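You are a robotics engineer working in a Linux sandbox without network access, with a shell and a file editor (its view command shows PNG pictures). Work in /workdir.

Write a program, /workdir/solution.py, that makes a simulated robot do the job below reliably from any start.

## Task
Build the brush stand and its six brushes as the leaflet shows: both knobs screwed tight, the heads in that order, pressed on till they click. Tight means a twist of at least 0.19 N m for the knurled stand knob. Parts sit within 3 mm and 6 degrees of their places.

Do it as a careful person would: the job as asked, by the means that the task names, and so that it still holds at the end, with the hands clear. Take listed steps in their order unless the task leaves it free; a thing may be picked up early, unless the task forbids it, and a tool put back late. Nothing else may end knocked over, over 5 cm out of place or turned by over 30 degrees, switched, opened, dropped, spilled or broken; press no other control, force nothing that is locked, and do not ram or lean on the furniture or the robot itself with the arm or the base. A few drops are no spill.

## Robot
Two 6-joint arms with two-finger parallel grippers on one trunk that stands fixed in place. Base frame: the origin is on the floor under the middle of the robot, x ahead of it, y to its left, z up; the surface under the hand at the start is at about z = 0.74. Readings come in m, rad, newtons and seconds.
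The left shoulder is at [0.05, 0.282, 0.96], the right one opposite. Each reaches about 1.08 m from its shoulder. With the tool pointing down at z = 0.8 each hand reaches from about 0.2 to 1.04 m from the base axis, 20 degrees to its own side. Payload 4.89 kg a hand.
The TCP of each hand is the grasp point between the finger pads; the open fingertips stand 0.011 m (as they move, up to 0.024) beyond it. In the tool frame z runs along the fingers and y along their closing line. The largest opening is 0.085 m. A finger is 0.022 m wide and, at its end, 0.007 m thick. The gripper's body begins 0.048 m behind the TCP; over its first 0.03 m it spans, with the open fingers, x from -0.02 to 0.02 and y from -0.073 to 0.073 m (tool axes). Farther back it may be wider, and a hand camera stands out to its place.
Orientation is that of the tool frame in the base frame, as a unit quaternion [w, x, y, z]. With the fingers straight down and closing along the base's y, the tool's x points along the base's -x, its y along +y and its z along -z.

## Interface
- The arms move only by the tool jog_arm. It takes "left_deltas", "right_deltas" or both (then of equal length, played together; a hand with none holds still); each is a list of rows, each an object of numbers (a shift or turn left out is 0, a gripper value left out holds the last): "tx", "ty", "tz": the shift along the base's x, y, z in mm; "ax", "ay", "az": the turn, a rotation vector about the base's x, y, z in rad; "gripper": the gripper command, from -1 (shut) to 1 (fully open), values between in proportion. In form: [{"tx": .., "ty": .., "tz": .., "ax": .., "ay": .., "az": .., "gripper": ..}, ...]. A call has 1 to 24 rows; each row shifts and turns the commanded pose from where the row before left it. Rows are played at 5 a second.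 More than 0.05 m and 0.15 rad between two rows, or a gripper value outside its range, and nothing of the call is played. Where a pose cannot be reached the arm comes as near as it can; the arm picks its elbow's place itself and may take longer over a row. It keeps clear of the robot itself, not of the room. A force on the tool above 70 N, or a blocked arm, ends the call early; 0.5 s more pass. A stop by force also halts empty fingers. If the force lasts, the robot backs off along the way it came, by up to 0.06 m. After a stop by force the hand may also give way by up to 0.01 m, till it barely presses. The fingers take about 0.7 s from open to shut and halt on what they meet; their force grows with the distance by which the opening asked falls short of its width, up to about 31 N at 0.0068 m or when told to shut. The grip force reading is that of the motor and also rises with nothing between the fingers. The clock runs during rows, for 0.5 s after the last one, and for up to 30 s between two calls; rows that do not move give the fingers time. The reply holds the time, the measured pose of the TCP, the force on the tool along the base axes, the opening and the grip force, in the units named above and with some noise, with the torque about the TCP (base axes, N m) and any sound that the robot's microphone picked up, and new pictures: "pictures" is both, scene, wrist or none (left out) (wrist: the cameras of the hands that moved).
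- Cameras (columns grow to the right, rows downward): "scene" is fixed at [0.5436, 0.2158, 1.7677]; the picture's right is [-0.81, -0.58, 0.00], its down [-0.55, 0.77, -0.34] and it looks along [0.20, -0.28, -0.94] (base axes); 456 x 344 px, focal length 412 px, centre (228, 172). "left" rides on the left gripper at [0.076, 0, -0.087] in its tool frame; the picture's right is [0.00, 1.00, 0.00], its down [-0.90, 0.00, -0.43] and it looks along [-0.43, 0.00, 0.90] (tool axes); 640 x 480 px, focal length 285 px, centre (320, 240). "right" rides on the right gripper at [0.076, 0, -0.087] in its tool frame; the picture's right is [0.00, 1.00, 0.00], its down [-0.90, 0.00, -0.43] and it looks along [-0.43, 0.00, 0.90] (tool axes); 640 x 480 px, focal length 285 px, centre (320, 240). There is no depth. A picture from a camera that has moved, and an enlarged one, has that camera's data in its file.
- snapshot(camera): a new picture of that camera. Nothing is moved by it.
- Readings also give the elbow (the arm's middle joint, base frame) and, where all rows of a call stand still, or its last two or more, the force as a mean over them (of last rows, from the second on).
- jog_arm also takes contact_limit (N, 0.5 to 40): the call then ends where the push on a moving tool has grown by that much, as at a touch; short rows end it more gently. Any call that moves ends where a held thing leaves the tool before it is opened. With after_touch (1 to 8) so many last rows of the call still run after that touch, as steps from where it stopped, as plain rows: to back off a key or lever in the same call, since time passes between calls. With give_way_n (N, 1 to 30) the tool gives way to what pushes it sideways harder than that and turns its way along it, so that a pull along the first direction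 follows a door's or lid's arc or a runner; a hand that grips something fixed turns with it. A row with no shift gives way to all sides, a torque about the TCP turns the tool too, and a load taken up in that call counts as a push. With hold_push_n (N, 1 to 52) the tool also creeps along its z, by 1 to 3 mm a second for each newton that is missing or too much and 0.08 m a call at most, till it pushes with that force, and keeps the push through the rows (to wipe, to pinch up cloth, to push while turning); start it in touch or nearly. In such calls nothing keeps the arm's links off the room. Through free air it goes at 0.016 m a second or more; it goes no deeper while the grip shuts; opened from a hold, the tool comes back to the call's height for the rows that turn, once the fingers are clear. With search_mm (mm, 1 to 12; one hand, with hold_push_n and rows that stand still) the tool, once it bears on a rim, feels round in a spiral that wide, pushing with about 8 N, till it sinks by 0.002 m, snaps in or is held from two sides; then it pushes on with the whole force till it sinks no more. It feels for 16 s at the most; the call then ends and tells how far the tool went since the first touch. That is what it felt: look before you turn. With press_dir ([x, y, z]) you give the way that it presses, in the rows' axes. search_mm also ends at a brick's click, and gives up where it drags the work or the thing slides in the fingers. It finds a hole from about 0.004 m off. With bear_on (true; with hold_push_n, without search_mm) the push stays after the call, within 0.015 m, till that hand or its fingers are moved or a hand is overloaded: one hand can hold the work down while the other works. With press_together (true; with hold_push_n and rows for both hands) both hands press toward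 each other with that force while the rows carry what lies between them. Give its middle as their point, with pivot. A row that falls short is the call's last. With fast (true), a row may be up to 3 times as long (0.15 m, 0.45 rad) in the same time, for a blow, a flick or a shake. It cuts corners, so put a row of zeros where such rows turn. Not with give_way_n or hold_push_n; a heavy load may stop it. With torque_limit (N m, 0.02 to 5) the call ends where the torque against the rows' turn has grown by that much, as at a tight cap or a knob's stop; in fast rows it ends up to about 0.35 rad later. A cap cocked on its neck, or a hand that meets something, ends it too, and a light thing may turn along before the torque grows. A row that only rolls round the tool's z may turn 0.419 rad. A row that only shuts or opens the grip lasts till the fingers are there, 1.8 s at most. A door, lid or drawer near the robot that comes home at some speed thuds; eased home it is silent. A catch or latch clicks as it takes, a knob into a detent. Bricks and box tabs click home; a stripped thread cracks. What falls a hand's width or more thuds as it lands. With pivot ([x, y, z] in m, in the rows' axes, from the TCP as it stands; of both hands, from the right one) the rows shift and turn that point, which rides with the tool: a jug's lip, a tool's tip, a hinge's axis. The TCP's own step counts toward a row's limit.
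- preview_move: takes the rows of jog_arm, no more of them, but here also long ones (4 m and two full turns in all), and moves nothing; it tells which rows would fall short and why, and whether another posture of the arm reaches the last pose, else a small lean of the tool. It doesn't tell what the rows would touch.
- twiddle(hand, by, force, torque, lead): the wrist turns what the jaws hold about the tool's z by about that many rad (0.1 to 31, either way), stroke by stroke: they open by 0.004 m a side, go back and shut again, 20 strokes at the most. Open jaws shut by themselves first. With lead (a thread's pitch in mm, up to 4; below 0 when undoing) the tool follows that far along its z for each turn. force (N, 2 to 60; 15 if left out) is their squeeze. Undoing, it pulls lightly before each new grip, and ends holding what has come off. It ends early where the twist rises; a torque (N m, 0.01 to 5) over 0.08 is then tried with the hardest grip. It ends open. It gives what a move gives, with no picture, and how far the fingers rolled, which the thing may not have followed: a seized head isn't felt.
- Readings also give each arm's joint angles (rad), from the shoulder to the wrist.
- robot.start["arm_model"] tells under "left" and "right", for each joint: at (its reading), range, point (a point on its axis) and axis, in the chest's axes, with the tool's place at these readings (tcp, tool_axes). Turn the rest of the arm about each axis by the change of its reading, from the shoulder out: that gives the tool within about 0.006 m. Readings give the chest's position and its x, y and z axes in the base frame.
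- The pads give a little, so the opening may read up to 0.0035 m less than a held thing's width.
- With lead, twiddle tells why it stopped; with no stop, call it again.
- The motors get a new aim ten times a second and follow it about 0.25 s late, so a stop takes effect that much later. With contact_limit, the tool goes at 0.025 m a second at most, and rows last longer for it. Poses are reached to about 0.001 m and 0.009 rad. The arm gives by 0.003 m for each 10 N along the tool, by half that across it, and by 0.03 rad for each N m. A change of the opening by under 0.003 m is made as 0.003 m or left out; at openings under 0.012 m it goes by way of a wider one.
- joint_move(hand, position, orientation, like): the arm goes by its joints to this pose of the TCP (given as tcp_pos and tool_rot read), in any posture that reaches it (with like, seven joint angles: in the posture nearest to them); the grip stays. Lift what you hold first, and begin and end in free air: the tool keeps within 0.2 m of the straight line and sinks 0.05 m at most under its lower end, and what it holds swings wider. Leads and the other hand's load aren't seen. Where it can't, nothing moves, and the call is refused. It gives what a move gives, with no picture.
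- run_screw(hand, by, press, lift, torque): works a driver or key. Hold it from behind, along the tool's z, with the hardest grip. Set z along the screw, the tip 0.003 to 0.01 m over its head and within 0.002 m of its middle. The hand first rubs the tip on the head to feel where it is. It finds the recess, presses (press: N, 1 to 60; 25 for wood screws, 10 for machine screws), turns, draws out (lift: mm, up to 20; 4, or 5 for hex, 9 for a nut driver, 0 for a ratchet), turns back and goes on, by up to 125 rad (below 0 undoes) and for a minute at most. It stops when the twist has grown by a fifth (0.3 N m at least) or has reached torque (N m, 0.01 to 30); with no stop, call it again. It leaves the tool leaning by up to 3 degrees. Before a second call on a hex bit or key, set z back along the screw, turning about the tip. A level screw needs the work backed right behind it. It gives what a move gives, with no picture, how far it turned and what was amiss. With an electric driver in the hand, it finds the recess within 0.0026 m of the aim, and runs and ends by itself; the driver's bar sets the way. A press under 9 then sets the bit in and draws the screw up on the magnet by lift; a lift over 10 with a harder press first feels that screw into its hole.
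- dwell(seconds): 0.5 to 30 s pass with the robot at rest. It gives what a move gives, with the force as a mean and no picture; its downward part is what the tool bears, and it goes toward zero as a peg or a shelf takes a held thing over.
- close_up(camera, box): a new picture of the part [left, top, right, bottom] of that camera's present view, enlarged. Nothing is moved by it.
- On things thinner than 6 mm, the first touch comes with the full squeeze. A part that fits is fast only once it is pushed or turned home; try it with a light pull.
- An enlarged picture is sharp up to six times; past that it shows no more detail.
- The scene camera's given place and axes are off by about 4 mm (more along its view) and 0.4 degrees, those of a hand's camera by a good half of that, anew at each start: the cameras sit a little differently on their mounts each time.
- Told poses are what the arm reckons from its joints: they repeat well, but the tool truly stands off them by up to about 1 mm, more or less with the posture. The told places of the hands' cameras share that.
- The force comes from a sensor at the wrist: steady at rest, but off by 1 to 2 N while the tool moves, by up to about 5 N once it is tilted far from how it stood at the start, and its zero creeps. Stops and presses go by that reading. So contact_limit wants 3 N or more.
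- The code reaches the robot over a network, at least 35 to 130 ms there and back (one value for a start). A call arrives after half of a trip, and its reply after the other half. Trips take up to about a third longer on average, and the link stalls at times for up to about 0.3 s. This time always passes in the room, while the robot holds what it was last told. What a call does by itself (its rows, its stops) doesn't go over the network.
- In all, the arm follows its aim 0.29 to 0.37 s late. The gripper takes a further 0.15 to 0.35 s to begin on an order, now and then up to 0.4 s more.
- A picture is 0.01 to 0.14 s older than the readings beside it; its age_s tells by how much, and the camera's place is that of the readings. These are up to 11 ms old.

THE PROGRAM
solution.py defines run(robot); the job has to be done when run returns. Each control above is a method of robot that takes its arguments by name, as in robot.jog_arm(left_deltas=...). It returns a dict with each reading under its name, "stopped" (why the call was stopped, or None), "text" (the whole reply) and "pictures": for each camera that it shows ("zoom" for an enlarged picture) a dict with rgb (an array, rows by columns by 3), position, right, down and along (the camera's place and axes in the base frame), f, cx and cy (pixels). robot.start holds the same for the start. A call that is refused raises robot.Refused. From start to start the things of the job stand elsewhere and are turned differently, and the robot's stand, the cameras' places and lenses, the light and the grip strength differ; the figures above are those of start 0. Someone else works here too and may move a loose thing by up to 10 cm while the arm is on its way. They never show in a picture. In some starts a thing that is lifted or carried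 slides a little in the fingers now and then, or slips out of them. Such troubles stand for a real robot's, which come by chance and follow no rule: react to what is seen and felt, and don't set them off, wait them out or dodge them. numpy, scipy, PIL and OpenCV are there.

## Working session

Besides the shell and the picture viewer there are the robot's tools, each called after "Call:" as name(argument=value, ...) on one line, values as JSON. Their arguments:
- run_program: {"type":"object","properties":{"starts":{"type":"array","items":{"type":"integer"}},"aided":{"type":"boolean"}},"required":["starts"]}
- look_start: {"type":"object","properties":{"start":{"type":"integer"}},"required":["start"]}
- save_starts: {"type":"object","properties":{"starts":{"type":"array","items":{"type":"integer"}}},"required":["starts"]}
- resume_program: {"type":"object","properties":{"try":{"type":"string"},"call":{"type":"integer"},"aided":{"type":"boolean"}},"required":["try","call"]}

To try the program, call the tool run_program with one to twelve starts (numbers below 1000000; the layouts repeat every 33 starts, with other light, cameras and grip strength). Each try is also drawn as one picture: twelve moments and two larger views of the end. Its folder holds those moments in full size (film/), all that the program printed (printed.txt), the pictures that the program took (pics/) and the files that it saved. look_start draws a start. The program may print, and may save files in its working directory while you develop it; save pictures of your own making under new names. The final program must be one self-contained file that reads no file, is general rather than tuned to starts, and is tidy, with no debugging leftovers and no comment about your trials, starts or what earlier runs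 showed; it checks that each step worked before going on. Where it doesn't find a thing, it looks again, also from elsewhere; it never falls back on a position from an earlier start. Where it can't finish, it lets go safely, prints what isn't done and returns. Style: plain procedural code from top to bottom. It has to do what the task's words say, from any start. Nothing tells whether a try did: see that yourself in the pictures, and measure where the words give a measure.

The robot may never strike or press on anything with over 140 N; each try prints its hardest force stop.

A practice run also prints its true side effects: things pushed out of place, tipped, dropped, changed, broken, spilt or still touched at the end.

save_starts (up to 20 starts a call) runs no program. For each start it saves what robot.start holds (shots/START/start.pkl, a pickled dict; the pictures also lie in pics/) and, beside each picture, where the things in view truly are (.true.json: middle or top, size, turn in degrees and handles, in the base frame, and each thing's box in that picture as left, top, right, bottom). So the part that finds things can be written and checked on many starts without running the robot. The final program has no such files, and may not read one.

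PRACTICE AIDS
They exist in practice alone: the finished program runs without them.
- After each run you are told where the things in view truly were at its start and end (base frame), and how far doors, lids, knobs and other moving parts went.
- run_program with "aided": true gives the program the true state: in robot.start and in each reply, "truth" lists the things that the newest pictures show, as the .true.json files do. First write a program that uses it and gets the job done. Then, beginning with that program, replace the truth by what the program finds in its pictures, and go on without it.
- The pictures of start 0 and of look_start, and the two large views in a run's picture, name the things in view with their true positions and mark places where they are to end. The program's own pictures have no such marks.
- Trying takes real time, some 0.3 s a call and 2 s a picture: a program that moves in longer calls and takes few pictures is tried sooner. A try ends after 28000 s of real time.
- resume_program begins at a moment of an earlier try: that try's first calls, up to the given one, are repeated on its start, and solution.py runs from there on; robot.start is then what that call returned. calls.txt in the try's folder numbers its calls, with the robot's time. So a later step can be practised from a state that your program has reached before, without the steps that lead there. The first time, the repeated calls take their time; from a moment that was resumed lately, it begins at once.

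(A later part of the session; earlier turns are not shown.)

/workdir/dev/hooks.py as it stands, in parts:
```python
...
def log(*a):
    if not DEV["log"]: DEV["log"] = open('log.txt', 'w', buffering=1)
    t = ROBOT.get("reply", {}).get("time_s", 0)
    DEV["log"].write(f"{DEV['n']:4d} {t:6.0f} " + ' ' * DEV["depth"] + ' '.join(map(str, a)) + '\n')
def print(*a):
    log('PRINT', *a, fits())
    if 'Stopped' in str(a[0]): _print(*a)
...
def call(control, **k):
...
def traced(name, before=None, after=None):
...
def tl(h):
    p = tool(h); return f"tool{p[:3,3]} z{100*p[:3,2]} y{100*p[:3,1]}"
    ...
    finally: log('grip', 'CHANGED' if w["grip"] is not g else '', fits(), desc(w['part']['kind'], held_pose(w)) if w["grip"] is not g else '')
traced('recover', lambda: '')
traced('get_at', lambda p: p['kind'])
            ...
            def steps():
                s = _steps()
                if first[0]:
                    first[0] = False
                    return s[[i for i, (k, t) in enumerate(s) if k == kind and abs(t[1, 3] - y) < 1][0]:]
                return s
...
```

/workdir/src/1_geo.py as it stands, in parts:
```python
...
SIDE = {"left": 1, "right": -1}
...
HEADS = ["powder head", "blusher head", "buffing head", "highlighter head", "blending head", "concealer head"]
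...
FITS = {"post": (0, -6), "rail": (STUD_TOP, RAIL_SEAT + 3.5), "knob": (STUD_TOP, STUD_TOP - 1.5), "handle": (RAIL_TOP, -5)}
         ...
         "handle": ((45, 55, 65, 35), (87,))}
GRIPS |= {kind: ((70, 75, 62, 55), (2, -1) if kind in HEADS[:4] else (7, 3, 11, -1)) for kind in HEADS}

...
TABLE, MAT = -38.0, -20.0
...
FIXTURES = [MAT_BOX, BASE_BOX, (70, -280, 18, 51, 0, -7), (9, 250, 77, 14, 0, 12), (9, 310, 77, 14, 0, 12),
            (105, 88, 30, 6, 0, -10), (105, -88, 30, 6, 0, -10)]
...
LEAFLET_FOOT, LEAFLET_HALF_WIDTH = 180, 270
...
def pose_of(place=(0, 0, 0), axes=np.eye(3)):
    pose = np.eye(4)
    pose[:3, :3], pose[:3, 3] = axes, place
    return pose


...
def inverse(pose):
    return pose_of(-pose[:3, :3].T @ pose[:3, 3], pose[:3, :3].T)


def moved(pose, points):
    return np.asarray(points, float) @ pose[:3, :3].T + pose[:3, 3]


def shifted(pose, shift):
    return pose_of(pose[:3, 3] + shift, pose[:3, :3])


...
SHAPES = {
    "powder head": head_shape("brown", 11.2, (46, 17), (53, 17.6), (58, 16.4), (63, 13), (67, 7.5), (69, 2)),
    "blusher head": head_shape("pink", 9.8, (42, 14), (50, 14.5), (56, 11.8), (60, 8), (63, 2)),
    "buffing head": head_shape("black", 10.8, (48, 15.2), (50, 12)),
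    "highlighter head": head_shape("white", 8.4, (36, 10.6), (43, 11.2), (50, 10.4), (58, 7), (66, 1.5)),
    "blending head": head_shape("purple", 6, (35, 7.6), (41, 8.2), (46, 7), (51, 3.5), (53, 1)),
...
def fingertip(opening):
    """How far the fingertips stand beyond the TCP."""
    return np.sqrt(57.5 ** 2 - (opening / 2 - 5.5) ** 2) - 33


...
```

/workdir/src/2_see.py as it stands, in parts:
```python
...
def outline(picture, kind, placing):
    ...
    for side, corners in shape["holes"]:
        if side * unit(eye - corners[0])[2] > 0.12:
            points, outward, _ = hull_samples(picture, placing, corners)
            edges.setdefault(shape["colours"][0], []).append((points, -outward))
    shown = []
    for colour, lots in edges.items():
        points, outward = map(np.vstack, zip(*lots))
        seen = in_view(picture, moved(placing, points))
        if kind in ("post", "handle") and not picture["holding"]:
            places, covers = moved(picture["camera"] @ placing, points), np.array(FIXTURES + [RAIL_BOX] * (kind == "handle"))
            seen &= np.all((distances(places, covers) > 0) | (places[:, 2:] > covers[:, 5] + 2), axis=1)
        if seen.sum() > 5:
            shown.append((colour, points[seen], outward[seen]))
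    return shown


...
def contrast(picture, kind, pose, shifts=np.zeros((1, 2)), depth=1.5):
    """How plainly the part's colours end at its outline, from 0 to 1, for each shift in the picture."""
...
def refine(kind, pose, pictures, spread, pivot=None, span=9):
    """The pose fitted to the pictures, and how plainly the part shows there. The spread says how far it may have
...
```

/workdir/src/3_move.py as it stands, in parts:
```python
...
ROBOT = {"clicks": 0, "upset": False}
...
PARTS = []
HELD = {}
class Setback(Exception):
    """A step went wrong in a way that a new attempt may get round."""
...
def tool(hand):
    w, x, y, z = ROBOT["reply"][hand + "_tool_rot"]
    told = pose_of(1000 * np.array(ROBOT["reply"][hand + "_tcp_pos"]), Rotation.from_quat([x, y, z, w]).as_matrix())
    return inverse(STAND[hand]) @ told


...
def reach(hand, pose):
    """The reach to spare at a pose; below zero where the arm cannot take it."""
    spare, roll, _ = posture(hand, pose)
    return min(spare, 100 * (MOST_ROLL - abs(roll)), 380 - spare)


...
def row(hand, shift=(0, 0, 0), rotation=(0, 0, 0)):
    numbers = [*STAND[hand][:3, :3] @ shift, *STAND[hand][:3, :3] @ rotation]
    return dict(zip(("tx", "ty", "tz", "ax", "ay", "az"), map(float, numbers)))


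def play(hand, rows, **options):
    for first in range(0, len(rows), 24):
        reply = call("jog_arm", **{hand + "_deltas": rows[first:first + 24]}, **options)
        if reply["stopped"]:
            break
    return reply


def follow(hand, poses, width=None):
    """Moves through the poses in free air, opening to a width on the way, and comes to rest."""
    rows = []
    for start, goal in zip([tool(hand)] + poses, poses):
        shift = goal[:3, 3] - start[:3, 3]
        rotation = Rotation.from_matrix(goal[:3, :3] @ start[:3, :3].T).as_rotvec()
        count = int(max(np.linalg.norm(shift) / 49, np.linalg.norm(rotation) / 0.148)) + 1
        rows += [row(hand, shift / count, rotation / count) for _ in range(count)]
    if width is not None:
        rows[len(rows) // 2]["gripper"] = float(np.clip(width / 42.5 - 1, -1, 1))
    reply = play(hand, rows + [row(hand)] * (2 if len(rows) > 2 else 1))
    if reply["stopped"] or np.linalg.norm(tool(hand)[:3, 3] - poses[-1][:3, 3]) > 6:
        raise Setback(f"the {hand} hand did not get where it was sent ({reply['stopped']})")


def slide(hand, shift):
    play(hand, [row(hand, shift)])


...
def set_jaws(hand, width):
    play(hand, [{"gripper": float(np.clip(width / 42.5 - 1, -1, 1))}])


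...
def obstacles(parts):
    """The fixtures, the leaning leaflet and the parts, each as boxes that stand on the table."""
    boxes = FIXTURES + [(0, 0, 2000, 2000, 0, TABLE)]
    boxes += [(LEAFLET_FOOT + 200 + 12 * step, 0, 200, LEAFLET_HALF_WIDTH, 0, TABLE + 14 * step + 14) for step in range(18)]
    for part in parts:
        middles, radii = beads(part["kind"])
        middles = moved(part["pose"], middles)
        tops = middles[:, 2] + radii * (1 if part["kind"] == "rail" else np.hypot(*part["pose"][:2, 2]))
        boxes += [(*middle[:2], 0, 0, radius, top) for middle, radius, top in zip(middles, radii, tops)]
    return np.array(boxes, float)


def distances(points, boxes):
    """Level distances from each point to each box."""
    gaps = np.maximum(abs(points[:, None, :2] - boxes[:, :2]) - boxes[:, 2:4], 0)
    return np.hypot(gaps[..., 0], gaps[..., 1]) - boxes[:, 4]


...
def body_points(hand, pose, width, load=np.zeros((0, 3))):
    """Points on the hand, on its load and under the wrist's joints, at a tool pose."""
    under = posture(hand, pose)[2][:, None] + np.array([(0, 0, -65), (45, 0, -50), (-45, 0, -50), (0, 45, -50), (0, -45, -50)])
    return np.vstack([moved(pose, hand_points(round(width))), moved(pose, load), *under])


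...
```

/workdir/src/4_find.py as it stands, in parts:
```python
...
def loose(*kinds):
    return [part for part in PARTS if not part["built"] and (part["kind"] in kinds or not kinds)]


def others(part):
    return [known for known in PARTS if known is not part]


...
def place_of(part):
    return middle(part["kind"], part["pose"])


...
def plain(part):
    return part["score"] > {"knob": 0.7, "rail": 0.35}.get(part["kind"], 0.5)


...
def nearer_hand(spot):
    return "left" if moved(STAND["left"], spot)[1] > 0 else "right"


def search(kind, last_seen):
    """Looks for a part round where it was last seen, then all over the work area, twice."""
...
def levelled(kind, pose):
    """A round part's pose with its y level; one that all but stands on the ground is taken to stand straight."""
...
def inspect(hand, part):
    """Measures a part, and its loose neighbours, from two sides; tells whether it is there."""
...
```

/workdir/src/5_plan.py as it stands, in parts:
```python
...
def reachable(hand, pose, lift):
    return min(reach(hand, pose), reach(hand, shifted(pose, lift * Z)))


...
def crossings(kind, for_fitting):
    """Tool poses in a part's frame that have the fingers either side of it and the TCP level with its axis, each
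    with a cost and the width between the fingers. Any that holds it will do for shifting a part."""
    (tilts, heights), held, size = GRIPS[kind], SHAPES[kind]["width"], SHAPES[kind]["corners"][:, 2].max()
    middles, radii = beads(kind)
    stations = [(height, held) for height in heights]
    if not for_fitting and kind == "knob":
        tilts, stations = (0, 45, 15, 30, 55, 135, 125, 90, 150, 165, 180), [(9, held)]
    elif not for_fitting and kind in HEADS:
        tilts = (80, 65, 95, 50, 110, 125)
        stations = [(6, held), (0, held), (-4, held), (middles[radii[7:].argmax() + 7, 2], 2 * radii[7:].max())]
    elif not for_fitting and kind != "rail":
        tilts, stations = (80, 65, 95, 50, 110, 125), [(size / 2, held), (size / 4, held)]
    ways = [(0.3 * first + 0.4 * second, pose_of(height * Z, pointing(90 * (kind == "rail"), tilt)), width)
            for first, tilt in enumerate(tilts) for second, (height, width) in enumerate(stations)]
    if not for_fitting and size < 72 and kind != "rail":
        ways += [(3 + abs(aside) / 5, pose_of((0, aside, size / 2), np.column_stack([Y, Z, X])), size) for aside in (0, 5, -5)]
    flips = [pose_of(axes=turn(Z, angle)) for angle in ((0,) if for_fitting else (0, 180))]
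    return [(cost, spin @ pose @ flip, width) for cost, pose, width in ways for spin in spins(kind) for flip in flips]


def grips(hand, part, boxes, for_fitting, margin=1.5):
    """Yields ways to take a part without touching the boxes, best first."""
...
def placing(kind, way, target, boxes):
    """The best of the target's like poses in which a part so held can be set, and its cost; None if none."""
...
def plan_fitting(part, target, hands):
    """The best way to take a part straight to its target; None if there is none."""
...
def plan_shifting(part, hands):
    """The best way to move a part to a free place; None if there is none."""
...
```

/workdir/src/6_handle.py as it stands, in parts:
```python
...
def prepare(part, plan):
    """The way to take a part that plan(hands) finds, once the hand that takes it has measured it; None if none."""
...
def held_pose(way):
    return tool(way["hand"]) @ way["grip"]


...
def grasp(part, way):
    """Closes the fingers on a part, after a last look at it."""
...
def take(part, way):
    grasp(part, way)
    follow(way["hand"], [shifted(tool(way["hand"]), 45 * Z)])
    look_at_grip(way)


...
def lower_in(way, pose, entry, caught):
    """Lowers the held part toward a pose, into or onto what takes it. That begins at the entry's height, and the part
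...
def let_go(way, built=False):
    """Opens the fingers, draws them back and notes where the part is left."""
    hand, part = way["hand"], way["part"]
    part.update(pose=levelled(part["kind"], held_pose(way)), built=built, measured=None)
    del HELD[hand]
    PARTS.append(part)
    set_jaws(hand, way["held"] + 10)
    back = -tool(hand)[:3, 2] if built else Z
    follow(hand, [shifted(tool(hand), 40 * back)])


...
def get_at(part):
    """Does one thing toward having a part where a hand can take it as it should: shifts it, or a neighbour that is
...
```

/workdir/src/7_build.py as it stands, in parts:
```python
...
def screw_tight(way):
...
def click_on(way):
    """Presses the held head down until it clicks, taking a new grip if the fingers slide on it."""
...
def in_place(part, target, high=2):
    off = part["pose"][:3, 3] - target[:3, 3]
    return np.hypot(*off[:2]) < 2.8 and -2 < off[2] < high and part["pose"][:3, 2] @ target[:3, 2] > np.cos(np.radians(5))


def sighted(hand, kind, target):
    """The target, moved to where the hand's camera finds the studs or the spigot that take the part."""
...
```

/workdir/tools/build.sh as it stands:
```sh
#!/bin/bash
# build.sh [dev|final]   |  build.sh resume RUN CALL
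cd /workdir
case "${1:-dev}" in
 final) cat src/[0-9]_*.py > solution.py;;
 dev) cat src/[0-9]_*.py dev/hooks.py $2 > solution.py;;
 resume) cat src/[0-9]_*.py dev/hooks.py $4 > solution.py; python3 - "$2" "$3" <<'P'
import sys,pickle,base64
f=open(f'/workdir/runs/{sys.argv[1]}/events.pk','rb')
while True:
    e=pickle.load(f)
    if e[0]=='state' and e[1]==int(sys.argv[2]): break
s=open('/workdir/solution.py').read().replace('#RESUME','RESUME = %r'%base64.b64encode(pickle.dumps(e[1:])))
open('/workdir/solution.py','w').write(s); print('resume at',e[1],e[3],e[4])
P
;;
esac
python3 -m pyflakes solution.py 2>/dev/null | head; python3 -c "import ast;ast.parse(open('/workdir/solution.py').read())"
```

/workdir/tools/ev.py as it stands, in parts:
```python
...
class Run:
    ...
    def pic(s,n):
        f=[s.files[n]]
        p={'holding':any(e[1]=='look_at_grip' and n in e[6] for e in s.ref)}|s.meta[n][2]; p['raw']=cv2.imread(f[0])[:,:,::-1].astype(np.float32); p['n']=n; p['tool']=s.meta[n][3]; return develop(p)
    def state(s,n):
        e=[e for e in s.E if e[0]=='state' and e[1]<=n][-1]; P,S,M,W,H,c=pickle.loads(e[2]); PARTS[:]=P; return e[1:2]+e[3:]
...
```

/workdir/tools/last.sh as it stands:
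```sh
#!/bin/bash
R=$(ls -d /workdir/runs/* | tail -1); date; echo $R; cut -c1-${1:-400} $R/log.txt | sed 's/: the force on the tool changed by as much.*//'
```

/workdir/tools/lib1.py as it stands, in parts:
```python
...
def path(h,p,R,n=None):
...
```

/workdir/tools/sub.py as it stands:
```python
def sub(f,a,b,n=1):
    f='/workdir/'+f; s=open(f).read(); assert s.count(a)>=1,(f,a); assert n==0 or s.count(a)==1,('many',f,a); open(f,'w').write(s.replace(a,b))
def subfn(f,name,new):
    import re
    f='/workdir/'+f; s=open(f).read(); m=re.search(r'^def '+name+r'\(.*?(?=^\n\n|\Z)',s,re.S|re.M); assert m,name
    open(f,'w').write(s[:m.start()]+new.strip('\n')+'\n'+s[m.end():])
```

```bash
cd /workdir && python3 - <<'E'
exec(open('/workdir/tools/sub.py').read())
sub('src/3_move.py','''    reply = play(hand, rows + [row(hand)] * (2 if len(rows) > 2 else 1))
    if reply["stopped"] or np.linalg.norm(tool(hand)[:3, 3] - poses[-1][:3, 3]) > 6:
        raise Setback(f"the {hand} hand did not get where it was sent ({reply['stopped']})")
''','''    stopped = play(hand, rows + [row(hand)] * 2)["stopped"]
    if not stopped and np.linalg.norm(poses[-1][:3, 3] - tool(hand)[:3, 3]) > 6:
        call("dwell", seconds=1)
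    if stopped or np.linalg.norm(poses[-1][:3, 3] - tool(hand)[:3, 3]) > 9:
        raise Setback(f"the {hand} hand did not get where it was sent ({stopped or 'it fell short'})")
''')
subfn('src/7_build.py','fit','''
def put_on(part, way, target):
    """Brings a part to its place, makes it fast and lets go of it. One that already sits there is only made fast."""
    hand, kind, way["clicks"] = way["hand"], part["kind"], ROBOT["clicks"]
    if kind in HEADS + ["knob"] and in_place(part, target, 9):
        grasp(part, way)
    else:
        seat = sighted(hand, kind, target)
        take(part, way)
        placed = placing(kind, way, seat, obstacles(PARTS))
        if not placed:
            raise Setback(f"the {kind} cannot be brought to its place as it is held")
        lower_in(way, placed[0], *FITS[kind])
    fast = screw_tight(way) if kind == "knob" else click_on(way) if kind in HEADS else True
    let_go(way, fast, target[2, 3])


def fit(kind, target):
    """One attempt at fitting a part of that kind; tells whether it is in its place."""
    spot = target[:3, 3]
    there = [part for part in PARTS if part["built"] and part["kind"] == kind and np.linalg.norm(part["pose"][:3, 3] - spot) < 20]
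    if not there and not loose(kind):
        search(kind, spot)
    part = min(there or loose(kind), key=lambda part: np.linalg.norm((place_of(part) - spot) * (3, 1, 0) + 300 * X)
               - 999 * in_place(part, target, 12))
    hand = nearer_hand(spot)
    if not there:
        way = prepare(part, lambda hands: plan_fitting(part, target, hands))
        if not way and not get_at(part):
            raise Setback(f"the {kind} cannot be got at")
        if not way:
            return False
        hand = way["hand"]
        put_on(part, way, target)
    if not (inspect(hand, part) and part["built"] and in_place(part, target)):
        part.update(built=False, measured=None)
        raise Setback(f"the {kind} does not sit as it should")
    return True
''')
subfn('src/6_handle.py','let_go','''
def let_go(way, built=False, height=None):
    """Opens the fingers, draws them back and notes where the part is left; a built one is taken to be at its height."""
    hand, part, pose = way["hand"], way["part"], held_pose(way)
    if built:
        pose[2, 3] = height
    part.update(pose=levelled(part["kind"], pose), built=built, measured=None)
    del HELD[hand]
    PARTS.append(part)
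    set_jaws(hand, way["held"] + 10)
    back = -tool(hand)[:3, 2] if pose[2, 2] > 0.9 else Z
    follow(hand, [shifted(tool(hand), 40 * back)])
''')
sub('src/6_handle.py','''    part.update(pose=levelled''','''    part.update(pose=levelled''')
sub('dev/hooks.py',"traced('recover',","""_follow = follow
def follow(h, poses, *a):
    try: _follow(h, poses, *a)
    finally:
        e = poses[-1][:3, 3] - tool(h)[:3, 3]
        if np.linalg.norm(e) > 3.5: log('SHORT', h, e, tl(h), f"reach{reach(h, poses[-1]):.0f}")
traced('recover',""")
E
tools/build.sh resume 027_start26 329
```

```text
resume at 329 handle -22.0
```

Call:
resume_program(try="027_start26", call=329)

```text
start 26: the program ran to its end; ended at 1248 s after 203 calls; force stops 0; side effects: none; picture: runs/028_start26/film.png
truly, at the start (base frame, m): brush rail middle [0.921, 0.0, 0.772], turned -90.0 degrees; square stand post middle [0.886, -0.252, 0.794], turned -90.0 degrees; square stand post middle [0.886, -0.308, 0.794], turned -90.0 degrees; brush handle middle [0.766, 0.31, 0.81], turned -90.0 degrees; brush handle middle [0.766, 0.25, 0.81], turned -90.0 degrees; brush handle middle [0.826, 0.31, 0.81], turned -90.0 degrees; brush handle middle [0.826, 0.25, 0.81], turned -90.0 degrees; brush handle middle [0.886, 0.31, 0.81], turned -90.0 degrees; brush handle middle [0.886, 0.25, 0.81], turned -90.0 degrees; knurled stand knob middle [0.69, -0.27, 0.767], turned 119.0 degrees; knurled stand knob middle [0.936, -0.244, 0.767], turned 119.0 degrees; powder brush head middle [0.672, 0.282, 0.773], turned 114.0 degrees; blusher brush head middle [1.011, 0.391, 0.752], turned -154.0 degrees; buffing brush head middle [0.933, -0.359, 0.768], turned -35.0 degrees; highlighter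 brush head middle [0.822, -0.217, 0.769], turned -104.0 degrees; blending brush head middle [0.651, -0.021, 0.766], turned 48.0 degrees
truly, at the end (base frame, m): brush rail middle [0.817, -0.001, 0.827], turned -90.0 degrees; square stand post middle [0.816, 0.155, 0.804], turned -93.0 degrees; square stand post middle [0.816, -0.155, 0.804], turned -93.0 degrees; brush handle middle [0.816, -0.066, 0.821], turned -118.0 degrees; brush handle middle [0.816, -0.11, 0.82], turned -96.0 degrees; brush handle middle [0.816, 0.022, 0.82], turned -92.0 degrees; brush handle middle [0.816, -0.022, 0.82], turned -94.0 degrees; brush handle middle [0.816, 0.11, 0.82], turned -93.0 degrees; brush handle middle [0.816, 0.066, 0.82], turned -91.0 degrees; knurled stand knob middle [0.816, -0.155, 0.84], turned 100.0 degrees; knurled stand knob middle [0.816, 0.155, 0.84], turned 104.0 degrees; powder brush head middle [0.816, 0.11, 0.898], turned 164.0 degrees; blusher brush head middle [0.816, 0.066, 0.894], turned -149.0 degrees; buffing brush head middle [0.985, -0.173, 0.751], turned 112.0 degrees; highlighter brush head middle [0.822, -0.217, 0.769], turned -104.0 degrees; blending brush head middle [0.651, -0.021, 0.766], turned 48.0 degrees
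Stopped. Not done: buffing head, highlighter head, blending head, concealer head
```

```bash
cd /workdir && tools/last.sh 170 | grep -v "   part \|fit ->" | head -120
```

```text
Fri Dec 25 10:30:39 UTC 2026
/workdir/runs/028_start26
 330    843 fit handle y-22 ======
 334    850  inspect -> left handle True 0.97 [  9.6 249.9 -20.6] h4 l0.2 
 334    850  plan_fitting -> ['left'] left cost0.2 tcp[-6.  0. 93.] tilt45 held13.5 w28 
 339    860  grasp -> 0.94[-0.3 -0.1 -0. ]0.0 open14.1 tool[  3.9 249.3  71.7] z[ 70.2   5.3 -71.1] y[-7.6 99.7 -0.1] 
 341    861  grip  0.72[0.  0.2 0.5]0.2 
 343    866  grip  0.74[0.1 0.3 0.2]0.2 
 348    877  press -> [  0.4 -22.4 -10.6] h143 l0.6 F[ 1.8 -1.2  9.9] open14.1 
 351    882  SHORT left [0.4 0.  6.5] tool[-35.5 -21.4 103.4] z[ 70.6  -0.8 -70.8] y[  0.5 100.   -0.7] reach179
 355    887  inspect -> left handle True 0.81 [  0.3 -22.5 -10.6] h127 l0.4 
 355    887 fit handle y22 ======
 359    894  inspect -> left handle True 0.97 [  9.7 310.  -20.7] h2 l0.2 
 359    894  plan_fitting -> ['left'] left cost0.2 tcp[-6.  0. 93.] tilt45 held13.5 w28 
 364    904  grasp -> 0.94[-0.  -0.2 -0. ]0.0 open14.1 tool[  3.7 309.4  73.2] z[ 70.5   1.9 -70.9] y[ -2.8 100.   -0.1] 
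 366    906  grip  0.78[ 0.  -0.  -0.6]0.1 
 368    910  grip  0.76[ 0. -0.  1.]0.1 
 372    920  press -> [ -0.   22.1 -10.8] h-180 l0.0 F[-0.9 -0.1 11.1] open13.6 
 374    923  SHORT left [-1.2  0.1  5.6] tool[-33.6  22.1 105.8] z[ 70.7   0.  -70.7] y[ -0. 100.   0.] reach155
 378    929  inspect -> left handle True 0.82 [  0.4  21.4 -10.6] h133 l0.5 
 378    929 fit handle y66 ======
 382    936  inspect -> left handle True 0.96 [ 69.8 250.3 -20.3] h-122 l0.1 
 382    936  plan_fitting -> ['left'] left cost0.1 tcp[ 3.  -5.2 93. ] tilt45 held13.5 w28 
 387    946  grasp -> 0.93[-0.2 -0.3 -0. ]0.1 open13.6 tool[ 64.1 250.6  73.1] z[ 70.5  -1.8 -70.9] y[  2.9 100.    0.3] 
 389    948  grip  0.79[ 0.  -0.2 -0.2]0.1 
 391    951  grip  0.80[-0.  -0.2  0.3]0.0 
 395    960  press -> [  0.1  65.6 -10.4] h88 l0.1 F[ 2.  -1.1  9.3] open13.2 
 397    964  SHORT left [-0.7 -0.2  5.1] tool[-33.5  66.  106.1] z[ 70.1  -0.1 -71.3] y[ -0.1 100.   -0.3] reach132
 401    969  inspect -> left handle True 0.80 [ -0.1  65.4 -10.8] h58 l0.3 
 401    969 fit handle y110 ======
 405    976  inspect -> left handle True 0.97 [ 68.9 310.  -20.3] h14 l0.3 
 405    976  plan_fitting -> ['left'] left cost0.2 tcp[-5.9  1.  93. ] tilt45 held13.5 w28 
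 410    986  grasp -> 0.93[-0.1 -0.1 -0. ]0.0 open14.1 tool[ 63.6 310.1  73.6] z[ 70.2   4.  -71.1] y[-6.5 99.8 -0.7] 
 412    988  grip CHANGED 0.74[ 0.   0.1 -8.9]0.1 [ 68.3 309.8  15.4] h48 l0.5
 414    992  grip CHANGED 0.70[0.  0.1 4.3]0.2 [ -0.2 111.1  77.2] h-56 l0.3
 419   1002  press -> [  0.7 109.7 -15.3] h-154 l0.8 F[ 1.2 -0.5 10.6] open14.1 
 421   1006  SHORT left [-0.5 -0.6  5.8] tool[-34.6 109.8 105.3] z[ 70.7   0.  -70.7] y[ -0. 100.   0.] reach108
 425   1011  inspect -> left handle True 0.83 [  0.9 109.7 -10.6] h170 l0.7 
 425   1011 fit powder head y110 ======
 429   1019  inspect -> left powder head True 0.96 [-178.6  277.4  -12.4] h3 l78.4 
 429   1019  plan_fitting -> ['left'] left cost0.2 tcp[-18.7   0.    8.8] tilt70 held15.8 w30 
 433   1028   inspect -> left handle True 0.84 [  0.1 109.5 -10.4] h142 l0.3 
 433   1028  sighted -> [ -0.4 109.9  85. ] h0 l0.0 
 438   1038  grasp -> 0.86[0.4 0.  0. ]0.2 open16.7 tool[-173.9  278.1    8.2] z[-14.7  -1.2 -98.9] y[-5.3 99.9 -0.4] 
 440   1039  grip  0.59[0.  0.  0.7]0.0 
 442   1044  grip  0.56[ 0. -0.  1.]0.0 
 446   1051  press -> [ -0.9 109.4  89.3] h-178 l0.8 F[ 3.5 -1.8  8.6] open16.7 
 447   1054   HEARD heard: snap
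 447   1054  click_on -> True [ -0.6 109.3  81. ] h177 l1.3 open16.1 
 450   1059  SHORT left [-0.6 -0.5  7. ] tool[-57.4 110.   94.7] z[ 94.1   0.3 -33.7] y[ -0.4 100.   -0.2] reach84
 454   1066  inspect -> left powder head True 0.83 [  0.3 109.9  85.5] h-136 l0.1 
 454   1066 fit blusher head y66 ======
 454   1066  plan_fitting -> ['left', 'right'] None 
 458   1072  inspect -> left blusher head True 0.95 [170.9 410.6 -30.3] h-39 l82.6 
 458   1072  plan_fitting -> ['left'] None 
 458   1072  plan_fitting -> ['right'] None 
 458   1072  get_at blusher head
 458   1072   plan_shifting -> blusher head ['left', 'right'] left cost1.0 tcp[-19.9   0.    4.3] tilt95 held15.8 w30 
 458   1072   plan_shifting -> blusher head ['left'] left cost1.0 tcp[-19.9   0.    4.3] tilt95 held15.8 w30 
 463   1082   grasp -> 0.93[ 0.4 -0.2 -0. ]0.2 open17.2 tool[172.5 409.8 -10.7] z[ 16.8 -13.4 -97.7] y[63.3 77.5  0.3] 
 465   1084   grip  0.67[-0.1 -0.1  0.4]0.0 
 469   1095   set_down -> blusher head [-178.   209.5  -11.7] h-0 l84.9 for [-178.9  210.1  -11.3] h0 l85.0 
 469   1095 fit blusher head y66 ======
 473   1100  inspect -> left blusher head True 0.95 [-178.3  209.1  -11.3] h0 l83.4 
 473   1100  plan_fitting -> ['left'] left cost0.2 tcp[-18.7  -0.    8.8] tilt70 held15.8 w30 
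 477   1108   inspect -> left handle True 0.84 [ -0.5  65.2 -10.5] h60 l0.4 
 477   1108  sighted -> [-0.1 65.8 85. ] h0 l0.0 
 482   1117  grasp -> 0.88[ 0.1 -0.  -0. ]0.2 open16.1 tool[-171.9  209.7    8.2] z[-23.    0.3 -97.3] y[ -0.4 100.    0.4] 
 484   1119  grip  0.57[ 0.  -0.1  0.9]0.0 
 487   1126  grip  0.58[0.  0.  1.4]0.0 
 490   1131  press -> [ 0.  65.7 88.1] h168 l1.0 F[ 2.9 -1.1  9.2] open16.1 
 491   1135   HEARD heard: snap
 491   1135  click_on -> True [-0.  65.8 80.1] h169 l1.2 open15.6 
 494   1140  SHORT left [-0.4 -0.1  7.9] tool[-53.2  47.1  93.4] z[ 88.6  31.7 -33.9] y[-33.9  94.1  -0.5] reach171
 498   1146  inspect -> left blusher head True 0.81 [-0.2 66.  85.8] h126 l0.5 
 498   1146 fit buffing head y22 ======
 503   1157  inspect -> right buffing head True 0.89 [ 120.5 -384.3  -14. ] h99 l79.6 
 503   1157  plan_fitting -> ['right'] right cost0.9 tcp[-20.2  -0.    7.4] tilt75 held15.8 w30 
 507   1166   inspect -> right handle True 0.89 [  0.3  21.5 -10.5] h138 l0.2 
 507   1166  sighted -> [ 0.1 21.7 85. ] h0 l0.0 
 513   1181  grasp -> 0.82[-0.   0.1 -0. ]0.1 open16.5 tool[ 119.9 -380.6    8.3] z[  1.7  -7.5 -99.7] y[-98.8 -15.1  -0.5] 
 515   1183  grip  0.63[-0.2 -0.   1.5]0.0 
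 516   1188  HEARD heard: thud
 516   1188  STOP jog_arm stopped in row 15 (right hand): the held thing left the tool; the commanded pose is now the measured one | 
 516   1188  SHORT right [-74.9 214.2 -14.5] tool[  53.7 -192.5  137.2] z[ 57.4  -5.1 -81.7] y[-68.3  52.  -51.3] reach185
 516   1188 PRINT Setback: the right hand did not get where it was sent (stopped in row 15 (right hand): the held thing left the tool; the commanded pose is now the measu
 516   1188 recover 
 516   1188 fit buffing head y22 ======
 520   1194  inspect -> right buffing head False 0.04 [  65.7 -195.4  118.2] h71 l62.4 
 520   1194  search buffing head [  69.8 -183.7  124.7]
 525   1198  search -> ['[ 195.1 -175.3  -30.9] h175 l82.6'] 
 525   1198 PRINT Setback: the buffing head was not where it had been 
 525   1198 recover 
 525   1198 fit buffing head y22 ======
 525   1198  plan_fitting -> ['left', 'right'] None 
 529   1205  inspect -> right buffing head True 0.78 [ 194.2 -175.5  -30.4] h175 l82.3 
 529   1205  plan_fitting -> ['right'] None 
 529   1205  plan_fitting -> ['left'] None 
 529   1205  get_at buffing head
 529   1205   plan_shifting -> buffing head ['left', 'right'] None 
 529   1205   plan_shifting -> buffing head ['right'] None 
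 529   1205   plan_shifting -> buffing head ['left'] None 
 529   1205   plan_pushing -> buffing head None 
 529   1205 PRINT Setback: the buffing head cannot be got at 
 529   1205 recover 
 531   1214 fit buffing head y22 ======
 531   1214  plan_fitting -> ['left', 'right'] None 
 531   1214  plan_fitting -> ['right'] None 
 531   1214  plan_fitting -> ['left'] None 
 531   1214  get_at buffing head
 531   1214   plan_shifting -> buffing head ['left', 'right'] None 
 531   1214   plan_shifting -> buffing head ['right'] None 
 531   1214   plan_shifting -> buffing head ['left'] None 
 531   1214   plan_pushing -> buffing head None 
 531   1214 PRINT Setback: the buffing head cannot be got at 
 531   1214 recover 
 531   1214 fit buffing head y22 ======
 531   1214  plan_fitting -> ['left', 'right'] None 
 531   1214  plan_fitting -> ['right'] None 
 531   1214  plan_fitting -> ['left'] None 
```

```bash
cd /workdir && python3 tools/ev.py 028_start26 3 0.75 412 414 442 515 527 529
```

```text
(no output)
```

View /workdir/v/m.png

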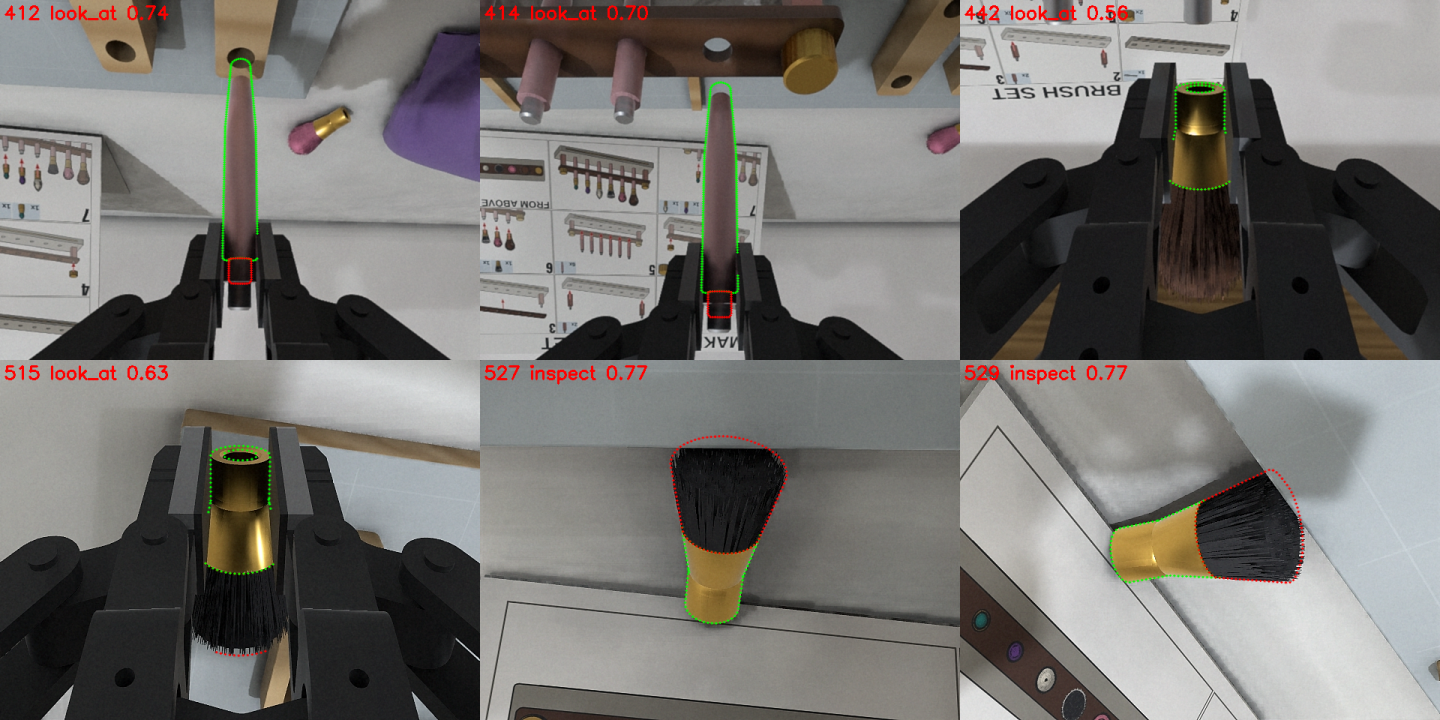

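```bash
cd /workdir && python3 - <<'E'
exec(open('/workdir/tools/sub.py').read())
sub('src/2_see.py','''        if kind in ("post", "handle") and not picture["holding"]:
''','''        if kind == "handle" and picture["holding"]:
            seen &= points[:, 2] < 60
        elif kind in ("post", "handle") and not picture["holding"]:
''')
sub('src/1_geo.py','((70, 75, 62, 55), (2, -1)','((82, 72, 62, 55), (2, -1)')
sub('src/3_move.py','''    boxes = FIXTURES + [(0, 0, 2000, 2000, 0, TABLE)]
    boxes += [(LEAFLET_FOOT + 200 + 12 * step, 0, 200, LEAFLET_HALF_WIDTH, 0, TABLE + 14 * step + 14) for step in range(18)]
''','''    boxes = FIXTURES + [(0, 0, 2000, 2000, 0, TABLE)]
    foot = max([LEAFLET_FOOT] + [moved(part["pose"], SHAPES[part["kind"]]["corners"])[:, 0].max() for part in PARTS
                                 if part["pose"][0, 3] > 100 and abs(part["pose"][1, 3]) < LEAFLET_HALF_WIDTH + 40])
    slope = [0, 5, 10, 20, 30, 45, 60, 80, 100, 130, 160, 200]
    boxes += [(foot + 200 + near, 0, 200, LEAFLET_HALF_WIDTH, 0, TABLE + 1.2 * far) for near, far in zip(slope, slope[1:])]
''')
sub('src/6_handle.py','''    PARTS.append(part)
    set_jaws(hand, way["held"] + 10)
''','''    PARTS.append(part)
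    if built and part["kind"] != "knob":
        slide(hand, np.clip(0.4 * ROBOT["reply"][hand + "_wrist_force"][2], 0, 7) * Z)
    set_jaws(hand, way["held"] + 10)
''')
E
cat > /tmp/a.py <<'E'
exec(open('/workdir/tools/ev.py').read().split("if __name__")[0])
import time
ROBOT['reply']={}
def dway(w):
    if not w: return None
    g = inverse(w["grip"]); return f"{w['hand']} cost{w['cost']:.1f} tcp{g[:3,3]} tilt{np.degrees(np.arccos(np.clip(-g[2,2],-1,1))):.0f} held{w['held']:.1f} w{w['width']:.0f} {w.get('place',np.eye(4))[:3,3]}"
r=Run('028_start26'); print(r.state(531))
T={k:t for k,t in steps()}
for p in loose(*HEADS):
    t=time.time(); w=plan_fitting(p,T[p['kind']],SIDE); print(p['kind'],dway(w), '' if w else dway(plan_shifting(p,SIDE)),round(time.time()-t,1))
for run,ns in (('028_start26',(341,343,366,412,414)),('027_start26',(291,316,340,361,367,426))):
  r=Run(run); out=[]
  for n in ns:
    e=[e for e in r.ref if n in e[6]][0]; p=r.pic(n); base=e[3].copy(); base[2,3]=p['tool'][2,3]-93
    S=np.arange(-14,15.0); v=np.array([contrast(p,'handle',shifted(base,-s*Z))[0] for s in S]); k=v.argmax()
    q,s=refine('handle',shifted(base,-S[k]*Z),[p],[0.05,.3,1.5,.002,.001,.002],span=3.5)
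    out.append(f"{n}:{S[k]:.0f}/{base[2,3]-q[2,3]:.1f} {v[k]:.2f} m{v[k]-v[abs(S-S[k])>4].max():.2f}")
  print(' | '.join(out))
r=Run('026_start26'); print(r.state(423))
p=[p for p in loose('handle') if p['pose'][2,2]<.5][0]; t=time.time(); print(dway(plan_fitting(p,pose_of((0,-110,-10)),SIDE)),time.time()-t)
E
python3 /tmp/a.py
```

```text
(531, 'buffing head', np.float64(22.0))
blending head right cost0.6 tcp[-18.97   0.    13.16] tilt72 held15.8 w30 [0. 0. 0.]  0.2
concealer head right cost1.0 tcp[-18.97   0.    13.16] tilt72 held15.8 w30 [0. 0. 0.]  0.2
highlighter head None right cost1.5 tcp[-20.87  -0.    -5.83] tilt95 held15.8 w30 [-178.95 -209.93  -11.32] 2.5
buffing head None None 0.9
341:-3/-1.2 0.99 m0.06 | 343:-3/-1.6 0.96 m0.07 | 366:-1/0.4 0.99 m0.05 | 412:-2/-0.3 1.00 m0.05 | 414:-2/-0.1 0.98 m0.05
291:0/-0.3 0.68 m0.08 | 316:-2/-0.3 1.00 m0.06 | 340:-2/-2.1 0.85 m0.08 | 361:-3/-1.0 0.99 m0.05 | 367:-8/-6.4 1.00 m0.06 | 426:-2/-0.4 0.99 m0.05
(418, 'handle', np.float64(-110.0))
None 0.222182035446167
```

```bash
cd /workdir && cat >> tools/ev.py <<'E'
E
python3 - <<'E'
s=open('/workdir/tools/ev.py').read()
s=s.replace("if __name__","""def dway(w):
    if not w: return None
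    g = inverse(w["grip"]); return f"{w['hand']} cost{w['cost']:.1f} tcp{g[:3,3]} tilt{np.degrees(np.arccos(np.clip(-g[2,2],-1,1))):.0f} held{w['held']:.1f} w{w['width']:.0f} {w['place'][:3,3] if 'place' in w else ''}"
def why(hand,part,fitting,top=12,depth=3.5):
    boxes=obstacles(others(part)); rows=[]
    for cost,crossing,held in crossings(part['kind'],fitting):
        pose=part['pose']@crossing; pose=shifted(pose,(depth-fingertip(held))*pose[:3,2])
        if pose[2,2]<-0.4 and abs(pose[2,1])<0.6:
            P=body_points(hand,pose,held+6); H=np.where(distances(P,boxes)<=1.5,P[:,2:]-boxes[:,5],999); i,j=np.unravel_index(H.argmin(),H.shape)
            rows.append((min(reachable(hand,pose,45)/5,H.min()),f"reach{reachable(hand,pose,45):.0f} room{H.min():.1f} z{pose[:3,2]} y{pose[:3,1]} at{crossing[:3,3]} held{held:.0f} pt{moved(inverse(pose),P[i])} box{boxes[j]}"))
    for r in sorted(rows,key=lambda r:-r[0])[:top]: print(r[1])
if __name__""",1)
open('/workdir/tools/ev.py','w').write(s)
E
cat > /tmp/a.py <<'E'
exec(open('/workdir/tools/ev.py').read().split("if __name__")[0])
r=Run('028_start26'); r.state(531)
why('right',loose('buffing head')[0],False,5)
r=Run('026_start26'); r.state(423)
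p=[p for p in loose('handle') if p['pose'][2,2]<.5][0]
for h in SIDE:
    why(h,p,True,3,0.5); ws=list(itertools.islice(grips(h,p,obstacles(others(p)),True),5)); print([dway(w) for w in ws])
E
python3 /tmp/a.py
```

```text
reach1 room-0.5 z[ 0.53 -0.05 -0.85] y[-0.09 -1.    0.  ] at[0. 0. 6.] held16 pt[ 11.   -17.5   24.24] box[400.43   0.   200.   270.     0.   -26.  ]
reach67 room-0.5 z[ 0.53 -0.05 -0.85] y[ 0.09  1.   -0.  ] at[0. 0. 6.] held16 pt[-11.    11.    24.24] box[400.43   0.   200.   270.     0.   -26.  ]
reach5 room-1.6 z[ 0.31  0.13 -0.94] y[-0.11 -0.98 -0.17] at[0. 0. 6.] held16 pt[ 11.   -11.    24.24] box[400.43   0.   200.   270.     0.   -26.  ]
reach33 room-1.6 z[ 0.31  0.13 -0.94] y[0.11 0.98 0.17] at[0. 0. 6.] held16 pt[-11.    11.    24.24] box[400.43   0.   200.   270.     0.   -26.  ]
reach9 room-3.1 z[ 0.55  0.08 -0.83] y[-0.11 -0.98 -0.17] at[0. 0. 6.] held16 pt[-11.    17.5   24.24] box[   0.    0. 2000. 2000.    0.  -38.]
reach33 room-49.9 z[-0.23 -0.39 -0.89] y[-0.97  0.17  0.17] at[ 0.  0. 87.] held14 pt[-11.    10.    24.32] box[ 1.39  6.49  0.    0.   18.5  53.49]
reach46 room-51.5 z[-0.24 -0.54 -0.81] y[-0.97  0.17  0.17] at[ 0.  0. 87.] held14 pt[-11.    10.    24.32] box[ 1.39  6.49  0.    0.   18.5  53.49]
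reach78 room-51.7 z[-0.07 -0.42 -0.91] y[-0.99  0.17  0.  ] at[ 0.  0. 87.] held14 pt[-11.    10.    24.32] box[ 1.39  6.49  0.    0.   18.5  53.49]
[]
reach-79 room-49.9 z[-0.23 -0.39 -0.89] y[-0.97  0.17  0.17] at[ 0.  0. 87.] held14 pt[-11.    10.    24.32] box[ 1.39  6.49  0.    0.   18.5  53.49]
reach-107 room-51.5 z[-0.24 -0.54 -0.81] y[-0.97  0.17  0.17] at[ 0.  0. 87.] held14 pt[-11.    10.    24.32] box[ 1.39  6.49  0.    0.   18.5  53.49]
reach-44 room-51.7 z[-0.07 -0.42 -0.91] y[-0.99  0.17  0.  ] at[ 0.  0. 87.] held14 pt[-11.    10.    24.32] box[ 1.39  6.49  0.    0.   18.5  53.49]
[]
```

```bash
cd /workdir && python3 - <<'E'
exec(open('/workdir/tools/sub.py').read())
sub('src/5_plan.py','''        stations = [(6, held), (0, held), (-4, held), (middles[radii[7:].argmax() + 7, 2], 2 * radii[7:].max())]
''','''        stations = [(height, 2 * radii[abs(middles[:, 2] - height) < 11].max())
                    for height in (5, 0, -4, 12, middles[radii[7:].argmax() + 7, 2])]
''')
E
cat > /tmp/a.py <<'E'
exec(open('/workdir/tools/ev.py').read().split("if __name__")[0])
r=Run('028_start26'); r.state(531)
print(dway(plan_shifting(loose('buffing head')[0],SIDE)))
r=Run('026_start26'); r.state(423)
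for p in loose('handle'): print(p['pose'][:3,3],p['pose'][:3,2],p['score'])
p=[p for p in loose('handle') if p['pose'][0,3]<-150][0]
for h in SIDE:
    ws=list(itertools.islice(grips(h,p,obstacles(others(p)),True),3)); print([dway(w) for w in ws])
print(dway(plan_fitting(p,pose_of((0,-110,-10)),SIDE)))
E
python3 /tmp/a.py
```

```text
right cost1.9 tcp[-18.02   0.    20.4 ] tilt65 held18.5 w33 [-165.   -193.87  -11.32]
[-50. 310. -20.] [0. 0. 1.] 1
[ 10. 250. -20.] [0. 0. 1.] 1
[ 10. 310. -20.] [0. 0. 1.] 1
[ 70. 250. -20.] [0. 0. 1.] 1
[ 70. 310. -20.] [0. 0. 1.] 1
[ -3.03 -74.85   6.77] [ 0.17  0.99 -0.  ] 0.6054821610450745
[-165.11   20.15  -13.47] [0. 1. 0.] 0.9620328
['left cost0.5 tcp[-20.14  -0.   107.14] tilt45 held13.5 w28 ', 'left cost1.1 tcp[-21.74  -0.    97.14] tilt65 held13.5 w28 ']
['right cost1.1 tcp[-21.74  -0.    97.14] tilt65 held13.5 w28 ']
left cost0.6 tcp[-20.14  -0.   107.14] tilt45 held13.5 w28 
```

```bash
cd /workdir && python3 - <<'E'
exec(open('/workdir/tools/sub.py').read())
sub('src/4_find.py','{"knob": 0.7, "rail": 0.35}','{"knob": 0.7, "handle": 0.65, "rail": 0.35}')
E
cat > tools/sum.py <<'E'
import sys,glob,re,os
pat=sys.argv[1] if len(sys.argv)>1 else sorted(os.listdir('/workdir/runs'))[-1][:3]
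for d in sorted(glob.glob(f'/workdir/runs/{pat}*')):
    if not os.path.exists(d+'/log.txt'): continue
    L=open(d+'/log.txt').read().split('\n'); out=[]; cur=None; last=None
    for l in L:
        m=re.match(r'\s*(\d+)\s+(\d+) +(.*)',l)
        if not m:
            if l.strip(): out.append('\n   !'+l[:150])
            continue
        n,t,s=m.groups()
        if s.startswith('fit ') and '======' in s:
            k=s.split(); name=k[1][:4]+re.search(r'y(-?\d+)',s).group(1)
            if name!=cur: out.append(f' {name}@{n}'); cur=name
            else: out.append(f'/{n}')
        elif s.startswith('press'): out.append('.')
        elif 'CHANGED' in s: out.append('{slid'+re.search(r'\[(.*?)\]',s).group(1).split()[-1]+'}')
        elif s.startswith('PRINT'):
            x=s[6:].replace('Setback: ','').replace('the ','')[:70]
            if x!=last: out.append(f'\n   #{n} {x}')
            last=x; continue
        elif s.startswith('set_down'): out.append(f'[down {s.split()[2][:4]}]')
        elif s.startswith('push '): out.append(f'[push {s.split()[1][:4]}@{n}]')
        elif s.startswith('HEARD') and 'snap' not in s: out.append(f'<{s[13:]}@{n}>')
        elif s.startswith('SHORT'): out.append(f'<short@{n}>')
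        elif s.startswith('click_on -> False') or s.startswith('screw_tight -> False'): out.append(f'<notfast@{n}>')
        elif s.startswith('calibrate -> ') and 'False' in s: out.append('<calfail>')
        elif s.startswith('END'): out.append(f' END {t}s')
    np_=sum(' part ' in l for l in L[:14])
    print(os.path.basename(d),f'found{np_}',''.join(out).replace('hand','h').replace('post','p'))
E
tools/build.sh dev
```

```text
(no output)
```

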